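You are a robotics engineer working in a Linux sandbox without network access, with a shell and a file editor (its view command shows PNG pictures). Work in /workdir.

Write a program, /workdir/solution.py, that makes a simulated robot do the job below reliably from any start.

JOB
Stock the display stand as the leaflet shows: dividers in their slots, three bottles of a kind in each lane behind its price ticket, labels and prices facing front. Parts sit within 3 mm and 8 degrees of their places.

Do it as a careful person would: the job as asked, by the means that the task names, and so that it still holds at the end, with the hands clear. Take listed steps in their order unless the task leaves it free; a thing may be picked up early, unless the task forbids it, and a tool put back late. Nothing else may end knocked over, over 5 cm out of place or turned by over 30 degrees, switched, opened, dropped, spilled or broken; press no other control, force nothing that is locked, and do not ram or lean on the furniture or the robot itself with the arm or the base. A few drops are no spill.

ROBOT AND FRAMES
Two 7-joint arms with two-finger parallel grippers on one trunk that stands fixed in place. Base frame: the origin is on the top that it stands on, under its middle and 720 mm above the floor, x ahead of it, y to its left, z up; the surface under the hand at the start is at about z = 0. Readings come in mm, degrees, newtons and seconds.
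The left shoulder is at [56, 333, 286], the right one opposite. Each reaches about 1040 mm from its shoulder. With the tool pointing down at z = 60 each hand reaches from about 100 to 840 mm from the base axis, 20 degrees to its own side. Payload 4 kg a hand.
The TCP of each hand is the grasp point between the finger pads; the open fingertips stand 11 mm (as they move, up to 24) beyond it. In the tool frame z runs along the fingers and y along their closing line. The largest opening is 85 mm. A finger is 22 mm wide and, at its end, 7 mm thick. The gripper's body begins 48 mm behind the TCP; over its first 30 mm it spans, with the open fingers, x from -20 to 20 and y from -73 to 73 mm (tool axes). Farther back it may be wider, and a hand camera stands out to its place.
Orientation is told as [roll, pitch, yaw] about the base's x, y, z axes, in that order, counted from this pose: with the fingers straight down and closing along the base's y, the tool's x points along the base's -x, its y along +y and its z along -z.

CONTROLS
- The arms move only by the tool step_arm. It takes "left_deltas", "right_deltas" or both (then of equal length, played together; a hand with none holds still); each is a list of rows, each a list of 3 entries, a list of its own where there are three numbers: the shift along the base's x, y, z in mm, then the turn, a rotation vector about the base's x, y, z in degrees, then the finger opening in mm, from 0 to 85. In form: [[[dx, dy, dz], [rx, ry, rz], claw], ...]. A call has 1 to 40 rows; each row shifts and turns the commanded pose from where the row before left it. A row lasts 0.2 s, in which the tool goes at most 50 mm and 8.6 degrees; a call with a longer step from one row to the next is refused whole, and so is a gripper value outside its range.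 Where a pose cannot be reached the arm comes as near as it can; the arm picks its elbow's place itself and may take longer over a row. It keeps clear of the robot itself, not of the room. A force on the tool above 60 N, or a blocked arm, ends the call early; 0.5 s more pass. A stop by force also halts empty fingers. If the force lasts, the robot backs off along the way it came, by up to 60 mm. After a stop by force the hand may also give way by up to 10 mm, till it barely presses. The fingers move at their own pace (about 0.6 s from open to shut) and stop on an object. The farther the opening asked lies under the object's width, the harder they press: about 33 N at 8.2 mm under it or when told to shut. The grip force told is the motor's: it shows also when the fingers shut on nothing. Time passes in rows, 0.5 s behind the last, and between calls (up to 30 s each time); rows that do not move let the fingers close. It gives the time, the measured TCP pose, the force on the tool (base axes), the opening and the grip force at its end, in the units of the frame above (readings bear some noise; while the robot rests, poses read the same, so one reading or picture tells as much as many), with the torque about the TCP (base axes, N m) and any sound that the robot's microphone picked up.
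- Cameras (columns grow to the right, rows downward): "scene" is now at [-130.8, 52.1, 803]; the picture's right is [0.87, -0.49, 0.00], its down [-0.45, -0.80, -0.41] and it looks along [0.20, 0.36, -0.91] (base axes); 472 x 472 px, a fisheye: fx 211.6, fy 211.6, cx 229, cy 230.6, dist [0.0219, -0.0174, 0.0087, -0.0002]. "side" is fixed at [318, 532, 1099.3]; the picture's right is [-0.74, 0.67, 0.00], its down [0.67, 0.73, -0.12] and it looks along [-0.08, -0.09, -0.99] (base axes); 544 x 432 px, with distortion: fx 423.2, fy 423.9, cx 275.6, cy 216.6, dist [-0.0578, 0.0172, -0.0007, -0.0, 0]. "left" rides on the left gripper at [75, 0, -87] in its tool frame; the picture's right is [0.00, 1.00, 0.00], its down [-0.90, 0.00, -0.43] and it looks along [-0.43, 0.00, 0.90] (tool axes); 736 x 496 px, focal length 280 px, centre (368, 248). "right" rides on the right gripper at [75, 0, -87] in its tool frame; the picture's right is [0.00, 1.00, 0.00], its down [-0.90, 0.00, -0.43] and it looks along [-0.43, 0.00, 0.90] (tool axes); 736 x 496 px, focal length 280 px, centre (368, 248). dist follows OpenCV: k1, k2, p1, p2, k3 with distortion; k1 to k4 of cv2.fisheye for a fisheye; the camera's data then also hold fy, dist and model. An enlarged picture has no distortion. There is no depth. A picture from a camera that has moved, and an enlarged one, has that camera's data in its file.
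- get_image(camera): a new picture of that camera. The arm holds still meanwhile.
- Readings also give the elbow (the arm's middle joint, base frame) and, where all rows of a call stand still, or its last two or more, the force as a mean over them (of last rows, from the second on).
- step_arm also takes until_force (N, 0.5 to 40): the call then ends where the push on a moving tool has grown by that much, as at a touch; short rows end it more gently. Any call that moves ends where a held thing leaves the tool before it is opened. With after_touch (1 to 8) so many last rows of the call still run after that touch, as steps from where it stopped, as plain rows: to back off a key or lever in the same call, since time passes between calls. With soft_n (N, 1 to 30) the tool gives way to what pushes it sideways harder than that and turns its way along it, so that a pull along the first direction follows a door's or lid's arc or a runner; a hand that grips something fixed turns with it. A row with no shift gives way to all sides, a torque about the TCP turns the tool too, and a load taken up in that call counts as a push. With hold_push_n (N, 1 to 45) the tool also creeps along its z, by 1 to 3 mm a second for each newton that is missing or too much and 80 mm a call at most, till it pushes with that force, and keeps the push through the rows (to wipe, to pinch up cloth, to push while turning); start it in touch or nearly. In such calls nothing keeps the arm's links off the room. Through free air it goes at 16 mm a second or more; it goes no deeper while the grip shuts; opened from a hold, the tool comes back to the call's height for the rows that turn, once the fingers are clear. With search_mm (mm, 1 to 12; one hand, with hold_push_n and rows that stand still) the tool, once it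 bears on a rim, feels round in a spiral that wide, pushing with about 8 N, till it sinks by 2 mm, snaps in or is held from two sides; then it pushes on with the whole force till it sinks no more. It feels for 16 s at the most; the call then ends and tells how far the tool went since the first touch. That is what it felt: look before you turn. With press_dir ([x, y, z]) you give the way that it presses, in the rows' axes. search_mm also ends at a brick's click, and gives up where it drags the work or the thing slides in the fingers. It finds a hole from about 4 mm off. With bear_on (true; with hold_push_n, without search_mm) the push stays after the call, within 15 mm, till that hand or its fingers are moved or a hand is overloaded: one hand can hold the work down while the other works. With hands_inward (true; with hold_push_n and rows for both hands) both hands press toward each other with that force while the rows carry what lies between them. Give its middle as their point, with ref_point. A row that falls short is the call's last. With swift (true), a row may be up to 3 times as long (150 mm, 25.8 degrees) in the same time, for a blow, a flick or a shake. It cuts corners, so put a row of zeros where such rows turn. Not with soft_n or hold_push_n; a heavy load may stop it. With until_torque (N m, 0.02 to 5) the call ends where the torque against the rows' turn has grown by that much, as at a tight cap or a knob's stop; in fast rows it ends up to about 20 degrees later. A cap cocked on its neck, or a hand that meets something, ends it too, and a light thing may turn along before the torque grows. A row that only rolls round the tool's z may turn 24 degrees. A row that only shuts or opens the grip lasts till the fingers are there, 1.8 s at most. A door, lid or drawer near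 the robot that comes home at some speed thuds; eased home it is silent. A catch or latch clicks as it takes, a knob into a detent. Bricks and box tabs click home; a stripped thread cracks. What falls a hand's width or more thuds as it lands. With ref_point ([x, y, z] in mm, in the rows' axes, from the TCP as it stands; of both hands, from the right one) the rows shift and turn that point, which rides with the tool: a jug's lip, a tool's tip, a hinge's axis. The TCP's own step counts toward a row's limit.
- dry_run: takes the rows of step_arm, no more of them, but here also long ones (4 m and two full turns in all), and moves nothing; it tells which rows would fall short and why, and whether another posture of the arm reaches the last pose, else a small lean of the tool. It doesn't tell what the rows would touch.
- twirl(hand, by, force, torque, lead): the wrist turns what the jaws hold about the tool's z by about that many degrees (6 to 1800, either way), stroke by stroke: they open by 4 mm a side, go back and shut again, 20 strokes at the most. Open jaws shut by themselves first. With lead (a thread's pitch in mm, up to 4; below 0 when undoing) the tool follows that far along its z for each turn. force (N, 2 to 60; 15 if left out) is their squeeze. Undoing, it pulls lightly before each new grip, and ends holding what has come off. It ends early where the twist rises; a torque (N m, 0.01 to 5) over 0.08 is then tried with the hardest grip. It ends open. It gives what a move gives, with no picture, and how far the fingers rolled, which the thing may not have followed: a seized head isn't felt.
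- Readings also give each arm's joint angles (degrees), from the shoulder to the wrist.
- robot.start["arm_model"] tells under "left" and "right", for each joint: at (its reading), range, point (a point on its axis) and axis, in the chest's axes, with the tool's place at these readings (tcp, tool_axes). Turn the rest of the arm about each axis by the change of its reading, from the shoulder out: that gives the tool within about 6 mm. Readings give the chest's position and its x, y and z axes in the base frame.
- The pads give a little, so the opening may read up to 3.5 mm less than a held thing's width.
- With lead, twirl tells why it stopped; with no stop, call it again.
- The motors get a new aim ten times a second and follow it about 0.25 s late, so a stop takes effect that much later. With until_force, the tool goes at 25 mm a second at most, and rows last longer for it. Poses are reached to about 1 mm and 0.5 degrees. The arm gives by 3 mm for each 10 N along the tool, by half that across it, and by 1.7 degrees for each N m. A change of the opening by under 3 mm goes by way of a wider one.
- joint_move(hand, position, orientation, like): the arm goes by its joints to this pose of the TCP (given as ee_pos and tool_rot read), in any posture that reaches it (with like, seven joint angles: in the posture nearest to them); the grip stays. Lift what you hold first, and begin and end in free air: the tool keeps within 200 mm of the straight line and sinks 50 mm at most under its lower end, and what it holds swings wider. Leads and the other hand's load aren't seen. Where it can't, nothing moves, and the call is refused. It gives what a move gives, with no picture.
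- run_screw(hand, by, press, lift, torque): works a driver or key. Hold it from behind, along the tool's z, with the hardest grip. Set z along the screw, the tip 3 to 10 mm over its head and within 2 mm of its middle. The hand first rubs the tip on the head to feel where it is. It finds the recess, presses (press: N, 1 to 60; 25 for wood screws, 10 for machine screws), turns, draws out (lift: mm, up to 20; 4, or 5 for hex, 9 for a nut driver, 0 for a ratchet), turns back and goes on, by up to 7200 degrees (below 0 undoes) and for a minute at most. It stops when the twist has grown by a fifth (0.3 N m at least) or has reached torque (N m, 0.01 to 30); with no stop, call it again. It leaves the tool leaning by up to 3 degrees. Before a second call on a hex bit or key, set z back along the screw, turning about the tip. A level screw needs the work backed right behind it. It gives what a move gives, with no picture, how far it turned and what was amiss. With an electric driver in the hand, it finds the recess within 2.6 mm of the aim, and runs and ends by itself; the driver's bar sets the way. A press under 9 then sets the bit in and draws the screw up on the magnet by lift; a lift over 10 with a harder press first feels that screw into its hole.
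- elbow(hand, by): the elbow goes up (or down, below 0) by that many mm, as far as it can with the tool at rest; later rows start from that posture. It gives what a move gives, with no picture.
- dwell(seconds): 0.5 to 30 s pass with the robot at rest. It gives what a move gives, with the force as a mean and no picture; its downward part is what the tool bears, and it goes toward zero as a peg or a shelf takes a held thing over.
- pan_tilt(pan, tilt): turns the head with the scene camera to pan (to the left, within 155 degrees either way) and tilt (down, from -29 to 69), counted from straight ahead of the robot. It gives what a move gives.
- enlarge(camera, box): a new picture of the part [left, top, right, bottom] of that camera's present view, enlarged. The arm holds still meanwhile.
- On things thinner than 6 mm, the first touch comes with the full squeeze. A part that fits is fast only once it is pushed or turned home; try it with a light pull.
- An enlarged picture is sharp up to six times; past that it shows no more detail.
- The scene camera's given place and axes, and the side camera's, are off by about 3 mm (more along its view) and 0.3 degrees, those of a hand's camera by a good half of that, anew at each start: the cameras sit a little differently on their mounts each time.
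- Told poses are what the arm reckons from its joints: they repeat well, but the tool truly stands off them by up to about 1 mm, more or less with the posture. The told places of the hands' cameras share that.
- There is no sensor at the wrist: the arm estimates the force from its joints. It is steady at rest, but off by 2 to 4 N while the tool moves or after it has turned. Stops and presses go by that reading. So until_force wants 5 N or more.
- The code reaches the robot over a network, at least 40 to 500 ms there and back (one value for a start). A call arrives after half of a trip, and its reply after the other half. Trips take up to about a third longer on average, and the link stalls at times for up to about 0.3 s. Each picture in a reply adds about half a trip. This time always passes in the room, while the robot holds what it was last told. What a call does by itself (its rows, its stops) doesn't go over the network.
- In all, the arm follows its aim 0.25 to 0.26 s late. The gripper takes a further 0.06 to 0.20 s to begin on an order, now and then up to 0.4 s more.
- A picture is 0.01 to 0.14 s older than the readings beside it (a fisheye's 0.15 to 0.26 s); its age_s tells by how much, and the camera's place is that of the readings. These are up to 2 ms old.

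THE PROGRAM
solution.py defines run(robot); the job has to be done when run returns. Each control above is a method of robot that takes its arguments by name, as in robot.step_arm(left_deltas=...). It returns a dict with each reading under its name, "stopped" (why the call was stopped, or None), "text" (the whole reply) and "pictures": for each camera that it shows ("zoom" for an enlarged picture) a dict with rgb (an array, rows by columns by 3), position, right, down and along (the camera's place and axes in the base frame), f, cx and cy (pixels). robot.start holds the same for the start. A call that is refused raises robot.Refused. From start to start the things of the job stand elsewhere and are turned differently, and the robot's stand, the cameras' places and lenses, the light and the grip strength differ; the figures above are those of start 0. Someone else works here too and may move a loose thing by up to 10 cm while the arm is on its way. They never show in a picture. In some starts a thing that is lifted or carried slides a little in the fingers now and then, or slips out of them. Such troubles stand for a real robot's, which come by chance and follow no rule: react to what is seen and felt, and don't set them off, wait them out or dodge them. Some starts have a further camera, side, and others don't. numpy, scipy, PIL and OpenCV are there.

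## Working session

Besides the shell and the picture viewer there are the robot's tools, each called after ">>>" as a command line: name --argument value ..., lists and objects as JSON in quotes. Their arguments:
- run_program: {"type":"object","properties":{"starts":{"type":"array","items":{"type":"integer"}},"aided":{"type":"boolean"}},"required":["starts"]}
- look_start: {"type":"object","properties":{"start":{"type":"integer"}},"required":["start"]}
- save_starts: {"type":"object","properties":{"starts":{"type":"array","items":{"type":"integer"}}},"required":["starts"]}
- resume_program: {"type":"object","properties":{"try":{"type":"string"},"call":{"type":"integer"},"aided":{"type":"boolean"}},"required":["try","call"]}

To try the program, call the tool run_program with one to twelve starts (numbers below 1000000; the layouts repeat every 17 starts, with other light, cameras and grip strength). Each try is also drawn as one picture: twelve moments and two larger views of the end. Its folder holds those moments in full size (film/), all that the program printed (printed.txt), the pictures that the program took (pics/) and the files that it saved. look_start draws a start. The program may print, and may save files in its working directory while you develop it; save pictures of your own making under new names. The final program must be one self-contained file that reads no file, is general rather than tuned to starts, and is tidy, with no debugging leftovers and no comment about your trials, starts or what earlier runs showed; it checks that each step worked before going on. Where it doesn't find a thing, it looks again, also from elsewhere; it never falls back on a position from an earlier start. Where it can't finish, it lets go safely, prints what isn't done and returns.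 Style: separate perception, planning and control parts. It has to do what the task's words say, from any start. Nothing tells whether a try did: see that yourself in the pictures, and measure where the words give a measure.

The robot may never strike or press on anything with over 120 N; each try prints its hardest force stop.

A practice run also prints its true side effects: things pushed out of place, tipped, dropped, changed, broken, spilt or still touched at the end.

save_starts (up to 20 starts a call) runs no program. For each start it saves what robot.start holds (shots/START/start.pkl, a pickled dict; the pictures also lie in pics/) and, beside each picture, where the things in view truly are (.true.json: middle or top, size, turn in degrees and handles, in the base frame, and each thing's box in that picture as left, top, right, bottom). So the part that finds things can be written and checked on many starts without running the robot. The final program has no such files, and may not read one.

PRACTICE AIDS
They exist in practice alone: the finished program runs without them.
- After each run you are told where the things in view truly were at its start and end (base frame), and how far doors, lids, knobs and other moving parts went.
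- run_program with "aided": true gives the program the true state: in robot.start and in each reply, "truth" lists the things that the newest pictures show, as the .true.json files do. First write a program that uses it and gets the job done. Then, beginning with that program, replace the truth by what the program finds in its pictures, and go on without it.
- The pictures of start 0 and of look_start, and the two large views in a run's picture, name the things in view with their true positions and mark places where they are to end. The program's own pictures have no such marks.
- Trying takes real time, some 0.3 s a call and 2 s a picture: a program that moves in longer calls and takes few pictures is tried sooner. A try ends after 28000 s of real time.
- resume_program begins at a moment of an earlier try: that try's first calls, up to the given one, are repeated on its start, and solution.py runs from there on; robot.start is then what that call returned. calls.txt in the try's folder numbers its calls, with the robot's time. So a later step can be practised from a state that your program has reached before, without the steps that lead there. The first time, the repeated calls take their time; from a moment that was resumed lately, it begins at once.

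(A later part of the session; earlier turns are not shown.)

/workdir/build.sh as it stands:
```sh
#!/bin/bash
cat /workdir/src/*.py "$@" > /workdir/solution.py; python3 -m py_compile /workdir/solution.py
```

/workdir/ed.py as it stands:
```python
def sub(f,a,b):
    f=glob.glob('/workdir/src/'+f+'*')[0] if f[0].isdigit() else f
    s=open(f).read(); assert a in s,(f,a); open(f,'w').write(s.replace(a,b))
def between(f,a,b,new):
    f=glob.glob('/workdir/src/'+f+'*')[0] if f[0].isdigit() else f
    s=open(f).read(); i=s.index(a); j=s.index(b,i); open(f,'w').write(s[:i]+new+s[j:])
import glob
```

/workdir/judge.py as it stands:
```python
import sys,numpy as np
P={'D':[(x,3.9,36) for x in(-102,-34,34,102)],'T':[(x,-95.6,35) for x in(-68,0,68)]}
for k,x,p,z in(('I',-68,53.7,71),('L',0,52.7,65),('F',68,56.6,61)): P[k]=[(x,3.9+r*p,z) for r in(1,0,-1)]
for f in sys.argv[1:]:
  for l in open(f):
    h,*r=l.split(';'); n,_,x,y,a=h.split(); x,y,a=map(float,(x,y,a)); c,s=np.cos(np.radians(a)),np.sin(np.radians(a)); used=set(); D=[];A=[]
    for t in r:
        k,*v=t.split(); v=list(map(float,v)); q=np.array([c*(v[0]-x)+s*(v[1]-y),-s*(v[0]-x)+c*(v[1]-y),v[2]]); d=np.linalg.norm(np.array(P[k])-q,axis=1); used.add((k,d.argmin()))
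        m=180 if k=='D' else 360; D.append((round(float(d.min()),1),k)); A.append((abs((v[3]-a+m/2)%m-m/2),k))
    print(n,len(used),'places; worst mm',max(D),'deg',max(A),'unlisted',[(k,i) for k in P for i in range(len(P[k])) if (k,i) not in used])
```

```bash
cd /workdir; awk 'length>120{print FILENAME": "FNR": "$0}' src/*.py; grep -n -i -E "truth|start [0-9]|trial|debug|pickle|open\(|imwrite|todo|runs?/|earlier run" solution.py; grep -n "print(" solution.py; grep -n -E "^\s*#" solution.py | grep -v "=====" | cut -c1-150; cat src/00_head.py; cat lint.py
```

```text
src/42_hands.py: 35:         """Brings an empty hand up from among the things; by a detour if the robot is in the way or the arm stretched."""
631:        trials = random.normal(size=(tries, len(self.spread))) * self.spread
633:            scores = -0.002 * (((self.numbers + trials) / self.spread) ** 2).sum(1) * len(millimetres)
635:                steps = np.clip(np.rint(trials @ rates.T / match.STEP).astype(int) + match.steps, 0, 2 * match.steps)
637:            best = trials[np.argsort(-scores)[:30]]
639:            trials = np.vstack([best, best.repeat(20, 0) + random.multivariate_normal(0 * self.spread, scatter, 600)])
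804:            trials = self._varied(poses, faces[0], step * np.multiply(freedom, [1, 1, 1] + 3 * [50 / size]))
805:            scores = self._scores(faces, charts, trials.reshape(-1, 4, 4), min(2 + step, 8)).reshape(len(poses), -1)
806:            poses, scores = self._thinned(trials[np.arange(len(poses)), scores.argmax(1)], scores.max(1))
844:        trials = (poses @ face.pose)[:, None].repeat(count, 1)
845:        trials[..., :3, :3] = turns.reshape(-1, count, 3, 3) @ trials[..., :3, :3]
846:        trials[..., :3, 3] += changes[..., :3]
847:        return trials @ inverse(face.pose)
2122:    def ease_open(self, claw):
2319:        arm.ease_open(opening)
2333:            arm.ease_open(load.grasp.opening)
702:def label_print(product, angles, heights):
726:    printed, evidence = label_print(bottle.product, angles, heights), np.zeros(len(angles))
1325:    def inspect_print(self, part, view):
2495:            print(f"Setback: {trouble}")
2497:            print(f"Setback: what was seen could not be evaluated ({error})")
2525:        print(f"Not found so far: {', '.join(lacking)}")
2567:            self.scene.inspect_print(bottle, arm.look(moved(bottle.pose, bottle.shape.core)))
2570:                self.scene.inspect_print(ticket, self.hands.look_at_ticket(reader, ticket))
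2674:            print("Not done: the stand was not found.")
2677:        print(f"Not done: {', '.join(left)}." if left else "The stand is stocked.")
18:# Geometry: poses and the shapes of the things
281:# The stand's frame: x to the right and y to the back as a customer sees it, z up from the table.
282:# A part's frame has its origin under its middle, and the stand's axes once it is in its place.
309:# A paint is a list of the colours that a surface shows in light and in shade, as shares of white.
443:# Perception: finding the things in pictures and measuring their poses
752:# Ranges of x and y: where the things are laid out, and where one that has rolled away is still sought.
784:    # Charts hold bytes: these many for a unit of likeness or tone, with tones counted from an offset.
1513:# Planning: reach, clearance and the choice of grasps and views
1780:# How to take a part. The pose is the one it is to have in the stand's frame, or None if it needs regrasping first.
1782:# How to draw a fallen plate into the open: the tool's pose on it, the level way to go, and the plate's pose after it.
2018:# Control: moving the arms, and the steps of handling a part
2146:    # The height at which a part enters its place, and for each try: how far to the right and to the
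2147:    # back it is aimed, and how far above the floor it may stop and still be let go.
2447:# The job
2453:    # (bearing toward the arm's own side, distance from its base, spin of the tool)
2460:    # How many mm a bottle may be off: in each round of corrections to its own row, and while later rows are filled.
"""Stocks the supplement display stand: dividers, price tickets, then the bottles row by row.

Lengths are in mm and angles in degrees. Poses are 4 x 4 matrices in the robot's base frame.
The file has five parts: geometry, perception, planning, control and the job itself.
"""
import collections
import copy
import functools
import itertools
from dataclasses import dataclass

import cv2
import numpy as np
from scipy import ndimage, optimize
from scipy.spatial.transform import Rotation

import ast,re,collections,builtins,symtable
s=open('solution.py').read(); t=ast.parse(s); L=s.split('\n')
print(len(L),'lines;',sum(len(l)>120 for l in L),'>120;',sum(len(l)>130 for l in L),'>130; max',max(map(len,L)))
used=collections.Counter()
for n in ast.walk(t):
    if isinstance(n,ast.Name) and isinstance(n.ctx,ast.Load): used[n.id]+=1
    if isinstance(n,ast.Attribute) and isinstance(n.ctx,ast.Load): used[n.attr]+=1
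top=set()
for n in ast.walk(t):
    names=[]
    if isinstance(n,(ast.FunctionDef,ast.ClassDef)): names=[n.name]
    elif isinstance(n,ast.Name) and isinstance(n.ctx,ast.Store): names=[n.id]
    elif isinstance(n,ast.Attribute) and isinstance(n.ctx,ast.Store): names=[n.attr]
    elif isinstance(n,(ast.Import,ast.ImportFrom)): names=[(a.asname or a.name) for a in n.names]
    for x in names:
        if not used[x] and not x.startswith('_'): print('unused',x,n.lineno)
for f in ast.walk(t):
    if isinstance(f,ast.FunctionDef):
        ld={n.id for n in ast.walk(f) if isinstance(n,ast.Name) and isinstance(n.ctx,ast.Load)}
        for x in {a.arg for a in f.args.args}|{n.id for n in ast.walk(f) if isinstance(n,ast.Name) and isinstance(n.ctx,ast.Store)}:
            if x not in ld and x not in('self','_'): print('unused local',f.name,x,f.lineno)
st=symtable.symtable(s,'s','exec'); g={x.get_name() for x in st.get_symbols() if x.is_assigned() or x.is_imported()}
def walk(tb):
    for x in tb.get_symbols():
        if x.is_global() and x.get_name() not in g and not hasattr(builtins,x.get_name()): print('undefined',x.get_name(),tb.get_name())
    for c in tb.get_children(): walk(c)
walk(st)
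for i,l in enumerate(L):
    if re.match(r'(def|class|@)',l) and not L[i-1].startswith(('@','#')) and (L[i-1] or (L[i-2] and not L[i-2].startswith('#'))): print('blank',i+1,l)
    if i>2 and not l and not L[i-1] and not L[i-2]: print('3 blank',i+1)
    if l!=l.rstrip(): print('trail',i+1)
```

```bash
cd /workdir && cat src/22_label.py src/24_spot.py; sed -n 150,257p src/20_view.py
```

```text
CLEAR = 4.5


def label_print(product, angles, heights):
    """The label's print, unrolled, with a row for each height and a column for each angle."""
    def share(values, start, stop):
        return np.clip(np.minimum(values - start, stop - values) / (values[1] - values[0]) + 0.5, 0, 1)

    picture = np.zeros((len(heights), len(angles)))
    for left, right, low, high, lightness in product.print:
        picture += np.outer(share(heights, low, high), share(angles, left, right)) * (lightness - picture)
    return picture


def lines_in(pictures, weights):
    """Unrolled pictures as unit vectors, without shading and gloss, which change only slowly from row to row."""
    def smoothed(blur):
        return (ndimage.gaussian_filter(pictures * weights, (0, blur, 1), mode="constant")[:, weights > 0]
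                / ndimage.gaussian_filter(weights, (blur, 1), mode="constant")[weights > 0])

    return unit((smoothed(0.5) - smoothed(3.5)) * weights[weights > 0])


def read_label(bottle, views, others=()):
    """How far the label is turned from the front of the bottle's pose, and how clear that is (CLEAR is enough)."""
    angles = np.arange(-180.0, 180, 2)
    heights = np.arange(bottle.shape.label[0] + 3, bottle.shape.label[1] - 2.5, 1.5)
    printed, evidence = label_print(bottle.product, angles, heights), np.zeros(len(angles))
    for view in views:
        eye = moved(inverse(bottle.pose), view.eye)
        columns = np.argmin(abs(wrapped(angles - heading(eye) - 90))) + np.arange(-35, 36)
        around, up = np.meshgrid(np.radians(angles.take(columns, mode="wrap")), heights)
        outward = np.stack([np.sin(around), -np.cos(around), 0 * up], -1)
        points = bottle.shape.radius * outward + up[..., None] * Z
        seen = dot(outward, unit((eye - points) * [1, 1, 0])) > 0.35
        seen[seen] = view.shows(moved(bottle.pose, points[seen]), others)
        if seen.sum() < 300:
            continue
        facing, scale = seen * dot(outward, unit(eye - points)), view.focal / np.linalg.norm(eye - points[seen].mean(0))
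        blur = 0.55 / (scale * facing[seen].mean()), 0.9 / scale
        blurred = ndimage.gaussian_filter(printed, blur, mode=("nearest", "wrap"))
        turned = np.array([blurred.take(columns - int(angle / 2), axis=1, mode="wrap") for angle in angles])
        colours = np.array([view.colours(moved(bottle.pose, points + rise * Z)) for rise in (-2, -1, 0, 1, 2)])
        lightness = np.log((colours @ [0.45, 0.4, 0.15]).clip(0) + 25)
        match = (lines_in(turned, facing) @ lines_in(lightness, facing).T).max(1).clip(0, 0.97)
        evidence -= np.sqrt(min(facing.sum() * scale**2, 1500) / 2) * np.log(1 - match**2)
    best = np.argmax(evidence)
    before, here, after = evidence[[best - 1, best, (best + 1) % len(angles)]]
    rival = evidence[abs(wrapped(angles - angles[best])) > 20].max()
    angle = angles[best] + np.clip((after - before) / max(2 * here - before - after, 1e-9), -1, 1)
    return angle, here - rival


# Ranges of x and y: where the things are laid out, and where one that has rolled away is still sought.
WORK_AREA = ((20, 660), (-800, 900))
REACHED_AREA = ((-80, 800), (-1000, 1000))


class Face:
    """A flat patch of paint by which a thing is spotted, in the xy plane of a pose.

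    Its form is a "rectangle", a "disc", or a "band", of which only the two sides along x count.
    """

    def __init__(self, paint, pose, size, form="rectangle"):
        self.paint, self.pose, self.half = paint, pose, np.array([*size, 0]) / 2
        angles = np.linspace(0, 2 * np.pi, 12, endpoint=False)
        ring = np.column_stack([np.cos(angles), np.sin(angles), 0 * angles])
        sides = grid(np.linspace(-0.9, 0.9, 6), (-1, 1), [0])
        rim, self.outward = {"rectangle": (np.clip(1.5 * ring, -1, 1), np.rint(0.9 * ring)),
                             "disc": (ring, ring), "band": (sides, sides * Y)}[form]
        self.rim = self.half * rim

    def probes(self, margin):
        """Points just inside the rim, and their partners just outside."""
        inner = self.rim - min(margin, self.half[1]) * self.outward
        return moved(self.pose, np.vstack([inner, self.rim + margin * self.outward]))


class Spotter:
    """Finds poses at which a thing's faces show their paint, and end, where they should in all views.

    Known solids are left out, and paint in unchanged parts of the views loses a share of its worth.
    """

    # Charts hold bytes: these many for a unit of likeness or tone, with tones counted from an offset.
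    UNIT, OFFSET = np.float32(50), np.float32([170, 128, 128])

    def __init__(self, views, known=(), loss=0.0):
        self.views, self.loss = views, np.float32(loss)
        self.tones = [np.uint8(np.clip(self.UNIT * view.tones() + self.OFFSET + 0.5, 0, 255)) for view in views]
        self.open = [~view.covered(view.hand, 6) & ~view.covered(known, 1) for view in views]
        self.random = np.random.default_rng(0)

    def spot(self, faces, postures, freedom, area=WORK_AREA):
        """The best poses and their scores from 0 to 1, best first.

        postures are poses of the thing above the origin; freedom scales its shifts and turns in base axes.
        """
        charts = [self._charts(face.paint) for face in faces]
        poses = np.vstack([self._seeds(faces[0], charts[0], posture, area, 30000 // len(postures))
                           for posture in postures])
        poses, scores = self._thinned(poses, self._scores(faces, charts, poses, 6))
        size = faces[0].half.max()
        for step in np.geomspace(0.25 * size, 1, 8 * np.count_nonzero(freedom)):
            trials = self._varied(poses, faces[0], step * np.multiply(freedom, [1, 1, 1] + 3 * [50 / size]))
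            scores = self._scores(faces, charts, trials.reshape(-1, 4, 4), min(2 + step, 8)).reshape(len(poses), -1)
            poses, scores = self._thinned(trials[np.arange(len(poses)), scores.argmax(1)], scores.max(1))
        return list(zip(poses, scores))

    def _charts(self, paint):
        """For each view and pixel: one more than the likeness to a paint, or 0 if it is covered; then the tones."""
        charts = []
        for view, seen, free in zip(self.views, self.tones, self.open):
            like = likeness((seen - self.OFFSET) / self.UNIT, paint) * (1 - self.loss * view.unchanged)
            charts.append(np.dstack([np.uint8(self.UNIT * (1 + like) * free + 0.5), seen]))
        return charts

    @staticmethod
    def _thinned(poses, scores):
        """The best poses in order, but only a few in each small square of the table."""
        kept, counts = [], collections.Counter()
        for index in np.argsort(-scores):
            square = poses[index, 0, 3] // 12, poses[index, 1, 3] // 12
            counts[square] += 1
            if counts[square] <= 3 and len(kept) < 400:
                kept.append(index)
        return poses[kept], scores[kept]

    def _seeds(self, face, charts, posture, area, count):
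        """Poses, turned at random, that put the face's middle where many views show its paint."""
        middle = (posture @ face.pose)[:3, 3]
        points = grid(np.arange(*area[0], 5), np.arange(*area[1], 5), [middle[2]])
        values = np.array([view.look_up(chart, points)[:, 0] / self.UNIT for view, chart in zip(self.views, charts)])
        votes = (np.maximum(values - 1, 0).sum(0) / ((values > 0).sum(0) + 1.5)) ** 4 + 1e-12
        poses = np.tile(np.eye(4), (count, 1, 1))
        poses[:, :3, :3] = Rotation.from_rotvec(np.outer(self.random.uniform(0, 2 * np.pi, count), Z)).as_matrix()
        poses[:, :3, 3] = self.random.choice(points, count, p=votes / votes.sum())
        return poses @ shift(*-middle) @ posture

    def _varied(self, poses, face, spread, count=5):
        """For each pose, itself and some others that are shifted and turned about the face's middle."""
        changes = self.random.normal(size=(len(poses), count, 6)) * self.random.random((len(poses), count, 6)) * spread
        changes[:, 0] = 0
        turns = Rotation.from_rotvec(changes[..., 3:].reshape(-1, 3), degrees=True).as_matrix()
        trials = (poses @ face.pose)[:, None].repeat(count, 1)
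        trials[..., :3, :3] = turns.reshape(-1, count, 3, 3) @ trials[..., :3, :3]
        trials[..., :3, 3] += changes[..., :3]
        return trials @ inverse(face.pose)

    def _scores(self, faces, charts, poses, margin):
        scores = []
        for face, face_charts in zip(faces, charts):
            points = moved_by_each(poses, face.probes(margin))
            placed, merit, weight = poses @ face.pose, 0, 3
            for view, chart in zip(self.views, face_charts):
                inner, outer = np.split(view.look_up(chart, points) / self.UNIT, 2, axis=1)
                seen = (inner[..., 0] > 0) & (outer[..., 0] > 0)
                facing = abs(dot(placed[:, :3, 2], unit(view.eye - placed[:, :3, 3])))
                evidence = (inner[..., 0] - 1) * contrast_of(inner[..., 1:], outer[..., 1:])
                merit = merit + facing * (seen * evidence).sum(1)
                weight = weight + facing * seen.sum(1)
            scores.append(merit / weight)
        return np.prod(scores, axis=0) ** (1 / len(faces))


    def nearest(self, window):
        """The offset of the likeliest picture edge within window mm of each edge, and its weight."""
        before, here, after = self.contrast[:, :-2], self.contrast[:, 1:-1], self.contrast[:, 2:]
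        offsets = np.arange(1 - self.steps, self.steps) * self.STEP
        nearness = np.maximum(1 - (offsets / np.maximum(window * self.scale, 1.6)[:, None]) ** 2, 0)
        merit = ((here >= before) & (here > after)) * np.sqrt(here) * nearness
        best = np.arange(self.count), merit.argmax(1)
        peak = 0.5 * (after - before)[best] / np.maximum((2 * here - before - after)[best], 1e-6)
        weights = (merit[best] > 0) * np.clip((here[best] - 3) / 8, 0, 1) * self.lengths
        return offsets[best[1]] + np.clip(peak, -1, 1) * self.STEP, weights


class EdgeFit:
    """Fits the numbers that place a shape, so that its edges lie on those of some pictures.

    place(numbers) gives the shape's pose for each view; spread is how far each number may be from 0.
    """

    def __init__(self, shape, views, place, spread, others=()):
        self.shape, self.views, self.place, self.others = shape, views, place, others
        self.spread = np.array(spread, float)
        self.numbers = np.zeros(len(spread))
        self.support, self.count = 0.0, 0

    def _match(self, window, most=1500):
        """The matches, and how many pixels their edges move for each unit of each number."""
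        matches = [EdgeMatch(view, self.shape, pose, self.others, window, most)
                   for view, pose in zip(self.views, self.place(self.numbers))]
        nudged = [self.place(self.numbers + nudge) for nudge in 0.001 * np.eye(len(self.numbers))]
        rates = [np.array([match.offsets(poses[i]) for poses in nudged]).T / 0.001 for i, match in enumerate(matches)]
        return matches, rates

    def search(self, window, tries=1500):
        """Tries many numbers at once, and narrows in on those that put the most edges on contrast."""
        matches = [pair for pair in zip(*self._match(window, 400)) if pair[0].count]
        if not matches:
            return self
        random = np.random.default_rng(0)
        millimetres = np.vstack([rates / match.scale[:, None] for match, rates in matches])
        stiffness = millimetres.T @ millimetres / len(millimetres)
        trials = random.normal(size=(tries, len(self.spread))) * self.spread
        for blur in np.geomspace(window / 8, 0.12, 7):
            scores = -0.002 * (((self.numbers + trials) / self.spread) ** 2).sum(1) * len(millimetres)
            for match, rates in matches:
                steps = np.clip(np.rint(trials @ rates.T / match.STEP).astype(int) + match.steps, 0, 2 * match.steps)
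                scores += match.appeal(blur)[np.arange(match.count), steps].sum(1)
            best = trials[np.argsort(-scores)[:30]]
            scatter = np.linalg.inv(stiffness / (0.7 * blur) ** 2 + np.diag(4 / self.spread**2))
            trials = np.vstack([best, best.repeat(20, 0) + random.multivariate_normal(0 * self.spread, scatter, 600)])
        self.numbers = self.numbers + best[0]
        return self

    def refine(self, windows=(1.0, 0.6, 0.5)):
        """Least squares on the nearest edges. Afterwards support is the share of edges that were met."""
        for window in windows:
            matches, rates = self._match(window)
            rates = np.vstack(rates)
            misses, weights = np.hstack([match.nearest(window) for match in matches])
            slack = np.maximum(0.35 * window * np.hstack([match.scale for match in matches]), 0.6)
            step = np.zeros(len(self.numbers))
            for _ in range(4):
                trust = 0.5 * weights / (1 + ((misses - rates @ step) / slack) ** 2) ** 2
                certainty = rates.T @ (rates * trust[:, None]) + np.diag(self.spread**-2)
                step = np.linalg.solve(certainty, rates.T @ (trust * misses) - self.numbers / self.spread**2)
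            self.numbers = self.numbers + step
        self.count = sum(match.lengths.sum() for match in matches)
        self.support = weights[abs(misses - rates @ step) < 1.5 * slack].sum() / max(self.count, 10)
        return self

    @property
    def pose(self):
        return self.place(self.numbers)[0]


def nudge(numbers):
    return shift(*numbers[:3]) @ turn(numbers[3:])


def fit_pose(shape, views, guess, spread, window, others=()):
    """Fits a pose near a guess; spread holds three shifts and three turns in the thing's own axes."""
    def place(numbers):
        return [guess @ nudge(numbers)] * len(views)
    return EdgeFit(shape, views, place, spread, others).search(window).refine()


def find_mount(views, stand):
    """The camera's offset on its mount, from views of the stand with the hand turned differently.

    Returns the offset in tool axes and the disagreement, in mm, that is left between the views.
    """
    seen = [fit_pose(STAND, [view], stand, (3.5, 3.5, 3.5, 0.25, 0.25, 0.6), 12).pose for view in views]
    seen = [fit_pose(STAND, [view], pose, (1, 1, 1, 0.2, 0.2, 0.2), 4).pose for view, pose in zip(views, seen)]
    in_camera = [view.told @ inverse(view.pose) @ pose for view, pose in zip(views, seen)]
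    marks = np.array([(x, y, 30) for x in (-116, 116) for y in (-100, 100)])
    spread = np.array([2.5, 2.5, 4, 0.2, 0.2, 0.2, 10, 10, 0.2, 0.1, 0.1, 5])

    def mount(numbers):
        return shift(*CAMERA) @ nudge(numbers[:6]) @ shift(*-CAMERA)

    def errors(numbers):
        expected = moved(stand @ nudge(numbers[6:]), marks)
        return np.ravel([moved(view.tool @ mount(numbers) @ inverse(view.tool) @ pose, marks) - expected
                         for view, pose in zip(views, in_camera)])

    numbers = optimize.least_squares(lambda n: np.r_[errors(n) / 0.3, n / spread], np.zeros(12)).x
    return mount(numbers), abs(errors(numbers)).max()
```

```bash
cd /workdir && diff solution.py final_a.py && echo same && python3 lint.py; cat judge.py; sed -n 1,40p endcheck.py; sed -n 30,40p src/42_hands.py; cat ends/040.txt | head -3
```

```text
same
2682 lines; 1 >120; 0 >130; max 121
import sys,numpy as np
P={'D':[(x,3.9,36) for x in(-102,-34,34,102)],'T':[(x,-95.6,35) for x in(-68,0,68)]}
for k,x,p,z in(('I',-68,53.7,71),('L',0,52.7,65),('F',68,56.6,61)): P[k]=[(x,3.9+r*p,z) for r in(1,0,-1)]
for f in sys.argv[1:]:
  for l in open(f):
    h,*r=l.split(';'); n,_,x,y,a=h.split(); x,y,a=map(float,(x,y,a)); c,s=np.cos(np.radians(a)),np.sin(np.radians(a)); used=set(); D=[];A=[]
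    for t in r:
        k,*v=t.split(); v=list(map(float,v)); q=np.array([c*(v[0]-x)+s*(v[1]-y),-s*(v[0]-x)+c*(v[1]-y),v[2]]); d=np.linalg.norm(np.array(P[k])-q,axis=1); used.add((k,d.argmin()))
        m=180 if k=='D' else 360; D.append((round(float(d.min()),1),k)); A.append((abs((v[3]-a+m/2)%m-m/2),k))
    print(n,len(used),'places; worst mm',max(D),'deg',max(A),'unlisted',[(k,i) for k in P for i in range(len(P[k])) if (k,i) not in used])
# measures the bottles in the last inspection pictures of unaided runs; ends/NNN.txt gives the true stand
exec(open('devlib.py').read())
CT=shift(*CAMERA); CT[:3,:3]=np.column_stack([Y,unit(np.array([-.9026,0,-.4305])),unit(np.array([-.4305,0,.9026]))])
def vw(f):
    p=json.load(open(f[:-4]+'.json')); p['rgb']=cv2.imread(f)[...,::-1]; T=shift(*p['position']); T[:3,:3]=np.column_stack([p['right'],p['down'],p['along']])
    v=View(p,T@inverse(CT),85,Calibration(np.eye(4),np.full(3,200.))); v.f=f; return v
def inspections(d):
    F=sorted((f for f in glob.glob(d+'/pics/*.png') if '/000_' not in f),key=lambda f:int(os.path.basename(f).split('_')[0])); k=run=0; out=[]
    for l in open(d+'/calls.txt'):
        w=l.split()[3]; k+=w in('enlarge','get_image'); run=run+1 if w=='enlarge' else 0
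        if run==4: out.append(F[k-6:k])
    return out
if sys.argv[0]=='endcheck.py':
  ims=[]
  for l in open('ends/%s.txt'%sys.argv[1]):
    n,_,x,y,a=l.split(';')[0].split()
    if sys.argv[2:] and n not in sys.argv[2:]: continue
    I=inspections('runs/%s_start%s'%(sys.argv[1],n)); V=[vw(f) for f in I[-1]]; S=upright(float(x),float(y),0,float(a))
    c=Calibration(np.eye(4),guess_white(V[:3]))
    for v in V: v.calibrate(c)
    sc=Scene(S,PRODUCTS); sc.parts=[sc.on_stand(p) for p in sc.places]
    for p in sc.parts[4:7]: p.clarity=0
    ok=sc.inspect(V[:3])
    print(n,ok,' '.join('%.1f,%.1f'%tuple(moved(inverse(S@p.pose),sc.occupant(p).pose[:3,3])[:2]) if sc.occupant(p) else '-' for p in sc.places[7:]))
    back=[i for i in I if True][0]; b=vw(back[4]); P=sc.on_stand(sc.places[8]); b.calibrate(c); s2=Scene(S,PRODUCTS); s2.parts=[s2.on_stand(p) for p in s2.places[:10]]; q=s2.parts[8]; o=s2.solids(q); res=read_label(q.at(fit_part(q,[b],o,12).pose),[b],o)
    print('    back lutein label %.1f clarity %.0f'%res)
    q=sc.parts[14]; o=sc.solids(q); print('    front lutein label %.1f clarity %.0f'%read_label(q.at(fit_part(q,[V[4]],o,12).pose),[V[4]],o))
    ims.append(draw(V[2],[]))
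  sheet(ims,4,sc=0.62)
        if trouble:
            self.planner.shun(arm, goal)
            raise Setback(f"the {arm.side} arm stopped: {trouble}")

    def rise(self, arm):
        """Brings an empty hand up from among the things; by a detour if the robot is in the way or the arm stretched."""
        away = (arm.pose[:3, 3] - arm.reach.shoulder) * [1, 1, 0]
        aside = X if np.linalg.norm(away) < 500 else unit(Z / 2 - unit(away))
        for detour in (0 * Z, 50 * aside + 15 * Z, 80 * Z, 80 * aside):
            if arm.pose[2, 3] > self.RING_HEIGHT - 70:
                break
400 S 306 13 -90; D 311 47 36 -90; D 310 115 36 90; D 311 -21 36 90; D 311 -88 36 90; T 210 80 35 -89; T 210 12 35 -90; T 211 -55 35 -90; L 311 13 65 -88; I 310 80 71 -90; F 256 -55 61 -89; F 311 -56 61 -90; L 257 14 65 -90; I 256 81 71 -90; I 364 81 71 -90; F 367 -55 61 -90
401 S 286 -155 -90; D 291 -121 36 -90; D 291 -257 36 -90; D 291 -188 36 -90; D 290 -53 36 -90; T 190 -88 35 -90; T 191 -155 35 -90; T 191 -224 35 -90; L 291 -155 65 -90; I 342 -87 71 -90; F 235 -224 61 -89; F 290 -223 61 -89; L 237 -156 65 -89; I 289 -88 71 -89; I 236 -89 71 -89; F 348 -223 61 -90
402 S 286 363 -90; D 290 329 36 -90; D 289 261 36 -90; D 291 465 36 -90; D 290 397 36 -90; T 191 431 35 -90; T 189 364 35 -91; T 190 296 35 -91; L 290 362 65 -90; I 290 429 71 -90; F 288 295 61 -90; F 232 295 61 -89; L 342 362 65 -90; I 237 430 71 -91; I 343 429 71 -91; F 346 295 61 -86
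```

```bash
cd /workdir && python3 - <<'E'
exec(open('ed.py').read())
sub('42','"""Brings an empty hand up from among the things; by a detour if the robot is in the way or the arm stretched."""','"""Lifts an empty hand from among the things; by a detour if the robot is in the way or the arm stretched."""')
E
./build.sh; python3 lint.py; diff solution.py final_a.py; cp solution.py final_b.py
```

```text
2682 lines; 0 >120; 0 >130; max 120
2176c2176
<         """Lifts an empty hand from among the things; by a detour if the robot is in the way or the arm stretched."""
---
>         """Brings an empty hand up from among the things; by a detour if the robot is in the way or the arm stretched."""
```

>>> run_program --starts '[408,409,410,411,412,413,414,415]'

```text
start 408: the program ran to its end; ended at 877 s after 572 calls; force stops 0; side effects: none; picture: runs/041_start408/film.png
truly, at the start (base frame, mm): display stand middle [293.0, 356.0, 37.0], turned -91.0 degrees; lane divider middle [367.0, 188.0, 30.0], turned -89.0 degrees; lane divider middle [368.0, 152.0, 30.0], turned -89.0 degrees; lane divider middle [369.0, 116.0, 30.0], turned -89.0 degrees; lane divider middle [369.0, 80.0, 30.0], turned -89.0 degrees; price ticket middle [169.0, 0.0, 29.0], turned -73.0 degrees; price ticket middle [118.0, 169.0, 29.0], turned -73.0 degrees; price ticket middle [143.0, 84.0, 29.0], turned -73.0 degrees; sealed lutein bottle middle [232.0, 544.0, 51.0], turned -58.0 degrees; sealed iron bottle middle [109.0, 597.0, 57.0], turned -163.0 degrees; sealed fish oil bottle middle [213.0, 628.0, 47.0], turned -79.0 degrees; sealed fish oil bottle middle [334.0, 527.0, 47.0], turned -126.0 degrees; sealed lutein bottle middle [331.0, 627.0,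 51.0], turned -29.0 degrees; sealed iron bottle middle [320.0, 713.0, 57.0], turned -82.0 degrees; sealed iron bottle middle [442.0, 531.0, 57.0], turned -27.0 degrees; sealed fish oil bottle middle [414.0, 635.0, 47.0], turned -176.0 degrees
truly, at the end (base frame, mm): display stand middle [293.0, 356.0, 37.0], turned -91.0 degrees; lane divider middle [298.0, 390.0, 36.0], turned -91.0 degrees; lane divider middle [299.0, 458.0, 36.0], turned -91.0 degrees; lane divider middle [297.0, 322.0, 36.0], turned -91.0 degrees; lane divider middle [296.0, 254.0, 36.0], turned -91.0 degrees; price ticket middle [198.0, 426.0, 35.0], turned -91.0 degrees; price ticket middle [197.0, 357.0, 35.0], turned -91.0 degrees; price ticket middle [196.0, 290.0, 35.0], turned -91.0 degrees; sealed lutein bottle middle [243.0, 357.0, 65.0], turned -92.0 degrees; sealed iron bottle middle [244.0, 424.0, 71.0], turned -90.0 degrees; sealed fish oil bottle middle [297.0, 288.0, 61.0], turned -90.0 degrees; sealed fish oil bottle middle [239.0, 289.0, 61.0], turned -91.0 degrees; sealed lutein bottle middle [349.0, 354.0, 65.0], turned -91.0 degrees; sealed iron bottle middle [352.0, 422.0, 71.0], turned -91.0 degrees; sealed iron bottle middle [298.0, 423.0, 71.0], turned -91.0 degrees; sealed fish oil bottle middle [353.0, 287.0, 61.0], turned -92.0 degrees
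The stand is stocked.

start 409: the program ran to its end; ended at 976 s after 540 calls; force stops 0; side effects: none; picture: runs/041_start409/film.png
truly, at the start (base frame, mm): display stand middle [361.0, 45.0, 37.0], turned -91.0 degrees; lane divider middle [390.0, -130.0, 30.0], turned -71.0 degrees; lane divider middle [402.0, -164.0, 30.0], turned -71.0 degrees; lane divider middle [414.0, -198.0, 30.0], turned -71.0 degrees; lane divider middle [426.0, -232.0, 30.0], turned -71.0 degrees; price ticket middle [190.0, -219.0, 29.0], turned -63.0 degrees; price ticket middle [111.0, -62.0, 29.0], turned -63.0 degrees; price ticket middle [151.0, -140.0, 29.0], turned -63.0 degrees; sealed lutein bottle middle [221.0, 279.0, 51.0], turned -33.0 degrees; sealed iron bottle middle [125.0, 204.0, 57.0], turned -162.0 degrees; sealed fish oil bottle middle [200.0, 442.0, 47.0], turned -102.0 degrees; sealed fish oil bottle middle [323.0, 234.0, 47.0], turned -120.0 degrees; sealed lutein bottle middle [317.0, 347.0, 51.0], turned -24.0 degrees; sealed iron bottle middle [326.0, 460.0, 57.0], turned -101.0 degrees; sealed iron bottle middle [422.0, 234.0, 57.0], turned -45.0 degrees; sealed fish oil bottle middle [402.0, 322.0, 47.0], turned -170.0 degrees
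truly, at the end (base frame, mm): display stand middle [361.0, 45.0, 37.0], turned -91.0 degrees; lane divider middle [364.0, -56.0, 36.0], turned -91.0 degrees; lane divider middle [365.0, 11.0, 36.0], turned 89.0 degrees; lane divider middle [366.0, 79.0, 36.0], turned 89.0 degrees; lane divider middle [367.0, 148.0, 36.0], turned 89.0 degrees; price ticket middle [266.0, 114.0, 35.0], turned -91.0 degrees; price ticket middle [265.0, 46.0, 35.0], turned -91.0 degrees; price ticket middle [265.0, -21.0, 35.0], turned -91.0 degrees; sealed lutein bottle middle [366.0, 45.0, 65.0], turned -89.0 degrees; sealed iron bottle middle [313.0, 113.0, 71.0], turned -90.0 degrees; sealed fish oil bottle middle [306.0, -21.0, 61.0], turned -91.0 degrees; sealed fish oil bottle middle [364.0, -22.0, 61.0], turned -90.0 degrees; sealed lutein bottle middle [312.0, 46.0, 65.0], turned -89.0 degrees; sealed iron bottle middle [365.0, 113.0, 71.0], turned -90.0 degrees; sealed iron bottle middle [420.0, 112.0, 71.0], turned -90.0 degrees; sealed fish oil bottle middle [421.0, -23.0, 61.0], turned -90.0 degrees
The stand is stocked.

start 410: the program ran to its end; ended at 924 s after 617 calls; force stops 0; side effects: none; picture: runs/041_start410/film.png
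truly, at the start (base frame, mm): display stand middle [312.0, 358.0, 37.0], turned -85.0 degrees; lane divider middle [391.0, 181.0, 30.0], turned -84.0 degrees; lane divider middle [395.0, 145.0, 30.0], turned -84.0 degrees; lane divider middle [399.0, 109.0, 30.0], turned -84.0 degrees; lane divider middle [403.0, 74.0, 30.0], turned -84.0 degrees; price ticket middle [156.0, 32.0, 29.0], turned -74.0 degrees; price ticket middle [107.0, 201.0, 29.0], turned -74.0 degrees; price ticket middle [131.0, 116.0, 29.0], turned -74.0 degrees; sealed lutein bottle middle [237.0, 545.0, 51.0], turned -48.0 degrees; sealed iron bottle middle [149.0, 520.0, 57.0], turned 175.0 degrees; sealed fish oil bottle middle [142.0, 718.0, 47.0], turned -103.0 degrees; sealed fish oil bottle middle [337.0, 539.0, 47.0], turned -121.0 degrees; sealed lutein bottle middle [285.0, 641.0, 51.0], turned -39.0 degrees; sealed iron bottle middle [321.0, 725.0, 57.0], turned -86.0 degrees; sealed iron bottle middle [446.0, 540.0, 57.0], turned -60.0 degrees; sealed fish oil bottle middle [441.0, 630.0, 47.0], turned -180.0 degrees
truly, at the end (base frame, mm): display stand middle [312.0, 358.0, 37.0], turned -85.0 degrees; lane divider middle [307.0, 460.0, 36.0], turned -85.0 degrees; lane divider middle [313.0, 392.0, 36.0], turned -84.0 degrees; lane divider middle [320.0, 325.0, 36.0], turned -85.0 degrees; lane divider middle [326.0, 257.0, 36.0], turned -85.0 degrees; price ticket middle [210.0, 417.0, 35.0], turned -85.0 degrees; price ticket middle [217.0, 349.0, 35.0], turned -85.0 degrees; price ticket middle [223.0, 282.0, 35.0], turned -85.0 degrees; sealed lutein bottle middle [264.0, 354.0, 65.0], turned -85.0 degrees; sealed iron bottle middle [257.0, 422.0, 71.0], turned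 -84.0 degrees; sealed fish oil bottle middle [322.0, 291.0, 61.0], turned -87.0 degrees; sealed fish oil bottle middle [267.0, 286.0, 61.0], turned -84.0 degrees; sealed lutein bottle middle [317.0, 358.0, 65.0], turned -84.0 degrees; sealed iron bottle middle [364.0, 432.0, 71.0], turned -84.0 degrees; sealed iron bottle middle [311.0, 426.0, 71.0], turned -83.0 degrees; sealed fish oil bottle middle [380.0, 297.0, 61.0], turned -85.0 degrees
The stand is stocked.

start 411: the program ran to its end; ended at 907 s after 587 calls; force stops 0; side effects: none; picture: runs/041_start411/film.png
truly, at the start (base frame, mm): display stand middle [369.0, 348.0, 37.0], turned -89.0 degrees; lane divider middle [370.0, 142.0, 30.0], turned -93.0 degrees; lane divider middle [368.0, 106.0, 30.0], turned -93.0 degrees; lane divider middle [366.0, 71.0, 30.0], turned -93.0 degrees; lane divider middle [364.0, 35.0, 30.0], turned -93.0 degrees; price ticket middle [167.0, 9.0, 29.0], turned -68.0 degrees; price ticket middle [100.0, 172.0, 29.0], turned -68.0 degrees; price ticket middle [134.0, 91.0, 29.0], turned -68.0 degrees; sealed lutein bottle middle [195.0, 552.0, 51.0], turned -60.0 degrees; sealed iron bottle middle [108.0, 550.0, 57.0], turned 169.0 degrees; sealed fish oil bottle middle [210.0, 738.0, 47.0], turned -40.0 degrees; sealed fish oil bottle middle [323.0, 540.0, 47.0], turned -125.0 degrees; sealed lutein bottle middle [286.0, 656.0, 51.0], turned 1.0 degrees; sealed iron bottle middle [332.0, 750.0, 57.0], turned -94.0 degrees; sealed iron bottle middle [419.0, 544.0, 57.0], turned -27.0 degrees; sealed fish oil bottle middle [494.0, 640.0, 47.0], turned 177.0 degrees
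truly, at the end (base frame, mm): display stand middle [369.0, 348.0, 37.0], turned -89.0 degrees; lane divider middle [375.0, 246.0, 36.0], turned -89.0 degrees; lane divider middle [374.0, 314.0, 36.0], turned -89.0 degrees; lane divider middle [372.0, 382.0, 36.0], turned -89.0 degrees; lane divider middle [371.0, 450.0, 36.0], turned -89.0 degrees; price ticket middle [272.0, 415.0, 35.0], turned -89.0 degrees; price ticket middle [273.0, 346.0, 35.0], turned -89.0 degrees; price ticket middle [274.0, 278.0, 35.0], turned -89.0 degrees; sealed lutein bottle middle [320.0, 346.0, 65.0], turned -88.0 degrees; sealed iron bottle middle [318.0, 414.0, 71.0], turned -88.0 degrees; sealed fish oil bottle middle [375.0, 279.0, 61.0], turned -85.0 degrees; sealed fish oil bottle middle [317.0, 279.0, 61.0], turned -89.0 degrees; sealed lutein bottle middle [372.0, 349.0, 65.0], turned -88.0 degrees; sealed iron bottle middle [372.0, 415.0, 71.0], turned -89.0 degrees; sealed iron bottle middle [425.0, 418.0, 71.0], turned -89.0 degrees; sealed fish oil bottle middle [430.0, 282.0, 61.0], turned -89.0 degrees
The stand is stocked.

start 412: the program ran to its end; ended at 1058 s after 664 calls; force stops 0; side effects: none; picture: runs/041_start412/film.png
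truly, at the start (base frame, mm): display stand middle [304.0, -137.0, 37.0], turned -87.0 degrees; lane divider middle [419.0, -351.0, 30.0], turned -93.0 degrees; lane divider middle [417.0, -387.0, 30.0], turned -93.0 degrees; lane divider middle [415.0, -423.0, 30.0], turned -93.0 degrees; lane divider middle [413.0, -458.0, 30.0], turned -93.0 degrees; price ticket middle [165.0, -314.0, 29.0], turned -76.0 degrees; price ticket middle [186.0, -399.0, 29.0], turned -76.0 degrees; sealed lutein bottle middle [237.0, 40.0, 51.0], turned -50.0 degrees; sealed iron bottle middle [237.0, 127.0, 57.0], turned -155.0 degrees; sealed fish oil bottle middle [145.0, 183.0, 47.0], turned -103.0 degrees; sealed fish oil bottle middle [323.0, 40.0, 47.0], turned -125.0 degrees; sealed lutein bottle middle [317.0, 146.0, 51.0], turned -6.0 degrees; sealed iron bottle middle [323.0, 242.0, 57.0], turned -94.0 degrees; sealed iron bottle middle [410.0, 40.0, 57.0], turned -38.0 degrees; sealed fish oil bottle middle [409.0, 127.0, 47.0], turned -170.0 degrees; sealed lutein bottle middle [487.0, 233.0, 51.0], turned -96.0 degrees
truly, at the end (base frame, mm): display stand middle [305.0, -137.0, 37.0], turned -87.0 degrees; lane divider middle [304.0, -35.0, 36.0], turned -87.0 degrees; lane divider middle [307.0, -102.0, 36.0], turned -87.0 degrees; lane divider middle [311.0, -170.0, 36.0], turned -87.0 degrees; lane divider middle [314.0, -238.0, 36.0], turned -87.0 degrees; price ticket middle [205.0, -74.0, 35.0], turned -87.0 degrees; price ticket middle [209.0, -141.0, 35.0], turned -87.0 degrees; price ticket middle [213.0, -210.0, 35.0], turned -87.0 degrees; sealed lutein bottle middle [308.0, -136.0, 65.0], turned -87.0 degrees; sealed iron bottle middle [252.0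, -71.0, 71.0], turned -88.0 degrees; sealed fish oil bottle middle [255.0, -206.0, 61.0], turned -87.0 degrees; sealed fish oil bottle middle [312.0, -204.0, 61.0], turned -86.0 degrees; sealed lutein bottle middle [255.0, -139.0, 65.0], turned -87.0 degrees; sealed iron bottle middle [305.0, -67.0, 71.0], turned -86.0 degrees; sealed iron bottle middle [358.0, -67.0, 71.0], turned -87.0 degrees; sealed fish oil bottle middle [368.0, -201.0, 61.0], turned -87.0 degrees
The stand is stocked.

start 413: the program ran to its end; ended at 933 s after 575 calls; force stops 0; side effects: none; picture: runs/041_start413/film.png
truly, at the start (base frame, mm): display stand middle [291.0, 168.0, 37.0], turned -89.0 degrees; lane divider middle [432.0, -38.0, 30.0], turned -111.0 degrees; lane divider middle [420.0, -72.0, 30.0], turned -111.0 degrees; lane divider middle [407.0, -106.0, 30.0], turned -111.0 degrees; lane divider middle [394.0, -139.0, 30.0], turned -111.0 degrees; price ticket middle [146.0, -201.0, 29.0], turned -115.0 degrees; price ticket middle [222.0, -42.0, 29.0], turned -115.0 degrees; price ticket middle [184.0, -121.0, 29.0], turned -115.0 degrees; sealed lutein bottle middle [237.0, 340.0, 51.0], turned -50.0 degrees; sealed iron bottle middle [237.0, 427.0, 57.0], turned -155.0 degrees; sealed fish oil bottle middle [143.0, 442.0, 47.0], turned -61.0 degrees; sealed fish oil bottle middle [323.0, 340.0, 47.0], turned -125.0 degrees; sealed lutein bottle middle [320.0, 445.0, 51.0], turned -8.0 degrees; sealed iron bottle middle [325.0, 548.0, 57.0], turned -83.0 degrees; sealed iron bottle middle [409.0, 340.0, 57.0], turned -35.0 degrees; sealed fish oil bottle middle [409.0, 427.0, 47.0], turned -170.0 degrees
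truly, at the end (base frame, mm): display stand middle [291.0, 168.0, 37.0], turned -89.0 degrees; lane divider middle [294.0, 270.0, 36.0], turned -89.0 degrees; lane divider middle [295.0, 202.0, 36.0], turned -89.0 degrees; lane divider middle [296.0, 134.0, 36.0], turned 91.0 degrees; lane divider middle [298.0, 66.0, 36.0], turned -89.0 degrees; price ticket middle [195.0, 235.0, 35.0], turned -89.0 degrees; price ticket middle [195.0, 167.0, 35.0], turned -89.0 degrees; price ticket middle [197.0, 99.0, 35.0], turned -89.0 degrees; sealed lutein bottle middle [243.0, 166.0, 65.0], turned -86.0 degrees; sealed iron bottle middle [240.0, 235.0, 71.0], turned -88.0 degrees; sealed fish oil bottle middle [240.0, 99.0, 61.0], turned -91.0 degrees; sealed fish oil bottle middle [298.0, 100.0, 61.0], turned -89.0 degrees; sealed lutein bottle middle [296.0, 168.0, 65.0], turned -88.0 degrees; sealed iron bottle middle [293.0, 236.0, 71.0], turned -89.0 degrees; sealed iron bottle middle [347.0, 238.0, 71.0], turned -88.0 degrees; sealed fish oil bottle middle [353.0, 101.0, 61.0], turned -87.0 degrees
The stand is stocked.

start 414: the program ran to its end; ended at 967 s after 571 calls; force stops 0; side effects: none; picture: runs/041_start414/film.png
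truly, at the start (base frame, mm): display stand middle [315.0, 105.0, 37.0], turned -84.0 degrees; lane divider middle [336.0, -103.0, 30.0], turned -92.0 degrees; lane divider middle [335.0, -139.0, 30.0], turned -92.0 degrees; lane divider middle [333.0, -175.0, 30.0], turned -92.0 degrees; lane divider middle [332.0, -211.0, 30.0], turned -92.0 degrees; price ticket middle [190.0, -261.0, 29.0], turned -93.0 degrees; price ticket middle [200.0, -85.0, 29.0], turned -93.0 degrees; price ticket middle [195.0, -173.0, 29.0], turned -93.0 degrees; sealed lutein bottle middle [109.0, 214.0, 51.0], turned -75.0 degrees; sealed iron bottle middle [187.0, 377.0, 57.0], turned -155.0 degrees; sealed fish oil bottle middle [88.0, 439.0, 47.0], turned -49.0 degrees; sealed fish oil bottle middle [276.0, 291.0, 47.0], turned -132.0 degrees; sealed lutein bottle middle [327.0, 373.0, 51.0], turned -1.0 degrees; sealed iron bottle middle [273.0, 482.0, 57.0], turned -91.0 degrees; sealed iron bottle middle [365.0, 283.0, 57.0], turned -27.0 degrees; sealed fish oil bottle middle [498.0, 348.0, 47.0], turned 156.0 degrees
truly, at the end (base frame, mm): display stand middle [315.0, 105.0, 37.0], turned -84.0 degrees; lane divider middle [315.0, 139.0, 36.0], turned 96.0 degrees; lane divider middle [307.0, 207.0, 36.0], turned 96.0 degrees; lane divider middle [323.0, 72.0, 36.0], turned -84.0 degrees; lane divider middle [330.0, 4.0, 36.0], turned -84.0 degrees; price ticket middle [212.0, 161.0, 35.0], turned -84.0 degrees; price ticket middle [219.0, 95.0, 35.0], turned -83.0 degrees; price ticket middle [227.0, 26.0, 35.0], turned -84.0 degrees; sealed lutein bottle middle [266.0, 100.0, 65.0], turned -82.0 degrees; sealed iron bottle middle [257.0, 166.0, 71.0], turned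 -83.0 degrees; sealed fish oil bottle middle [271.0, 31.0, 61.0], turned -82.0 degrees; sealed fish oil bottle middle [326.0, 37.0, 61.0], turned -83.0 degrees; sealed lutein bottle middle [318.0, 105.0, 65.0], turned -83.0 degrees; sealed iron bottle middle [311.0, 172.0, 71.0], turned -84.0 degrees; sealed iron bottle middle [365.0, 179.0, 71.0], turned -83.0 degrees; sealed fish oil bottle middle [383.0, 45.0, 61.0], turned -84.0 degrees
The stand is stocked.

start 415: the program ran to its end; ended at 1061 s after 685 calls; force stops 0; side effects: none; picture: runs/041_start415/film.png
truly, at the start (base frame, mm): display stand middle [368.0, 358.0, 37.0], turned -95.0 degrees; lane divider middle [403.0, 133.0, 30.0], turned -109.0 degrees; lane divider middle [392.0, 99.0, 30.0], turned -109.0 degrees; lane divider middle [380.0, 65.0, 30.0], turned -109.0 degrees; lane divider middle [368.0, 31.0, 30.0], turned -109.0 degrees; price ticket middle [150.0, 56.0, 29.0], turned -71.0 degrees; price ticket middle [94.0, 223.0, 29.0], turned -71.0 degrees; price ticket middle [122.0, 139.0, 29.0], turned -71.0 degrees; sealed lutein bottle middle [132.0, 494.0, 51.0], turned -42.0 degrees; sealed iron bottle middle [117.0, 600.0, 57.0], turned 179.0 degrees; sealed fish oil bottle middle [233.0, 707.0, 47.0], turned -67.0 degrees; sealed fish oil bottle middle [323.0, 540.0, 47.0], turned -125.0 degrees; sealed lutein bottle middle [317.0, 620.0, 51.0], turned 0.0 degrees; sealed iron bottle middle [325.0, 714.0, 57.0], turned -79.0 degrees; sealed iron bottle middle [428.0, 541.0, 57.0], turned -40.0 degrees; sealed fish oil bottle middle [429.0, 634.0, 47.0], turned -172.0 degrees
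truly, at the end (base frame, mm): display stand middle [368.0, 358.0, 37.0], turned -95.0 degrees; lane divider middle [364.0, 256.0, 36.0], turned -95.0 degrees; lane divider middle [370.0, 324.0, 36.0], turned -95.0 degrees; lane divider middle [375.0, 391.0, 36.0], turned -95.0 degrees; lane divider middle [381.0, 459.0, 36.0], turned 85.0 degrees; price ticket middle [279.0, 434.0, 35.0], turned -95.0 degrees; price ticket middle [273.0, 366.0, 35.0], turned -95.0 degrees; price ticket middle [267.0, 299.0, 35.0], turned -95.0 degrees; sealed lutein bottle middle [320.0, 362.0, 65.0], turned -95.0 degrees; sealed iron bottle middle [378.0, 425.0, 71.0], turned -94.0 degrees; sealed fish oil bottle middle [422.0, 285.0, 61.0], turned -94.0 degrees; sealed fish oil bottle middle [310.0, 296.0, 61.0], turned -95.0 degrees; sealed lutein bottle middle [372.0, 357.0, 65.0], turned -94.0 degrees; sealed iron bottle middle [432.0, 419.0, 71.0], turned -94.0 degrees; sealed iron bottle middle [324.0, 429.0, 71.0], turned -94.0 degrees; sealed fish oil bottle middle [366.0, 289.0, 61.0], turned -95.0 degrees
Setback: the divider slipped out of the left hand
Setback: the fish oil bottle slipped out of the left hand
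The stand is stocked.
```

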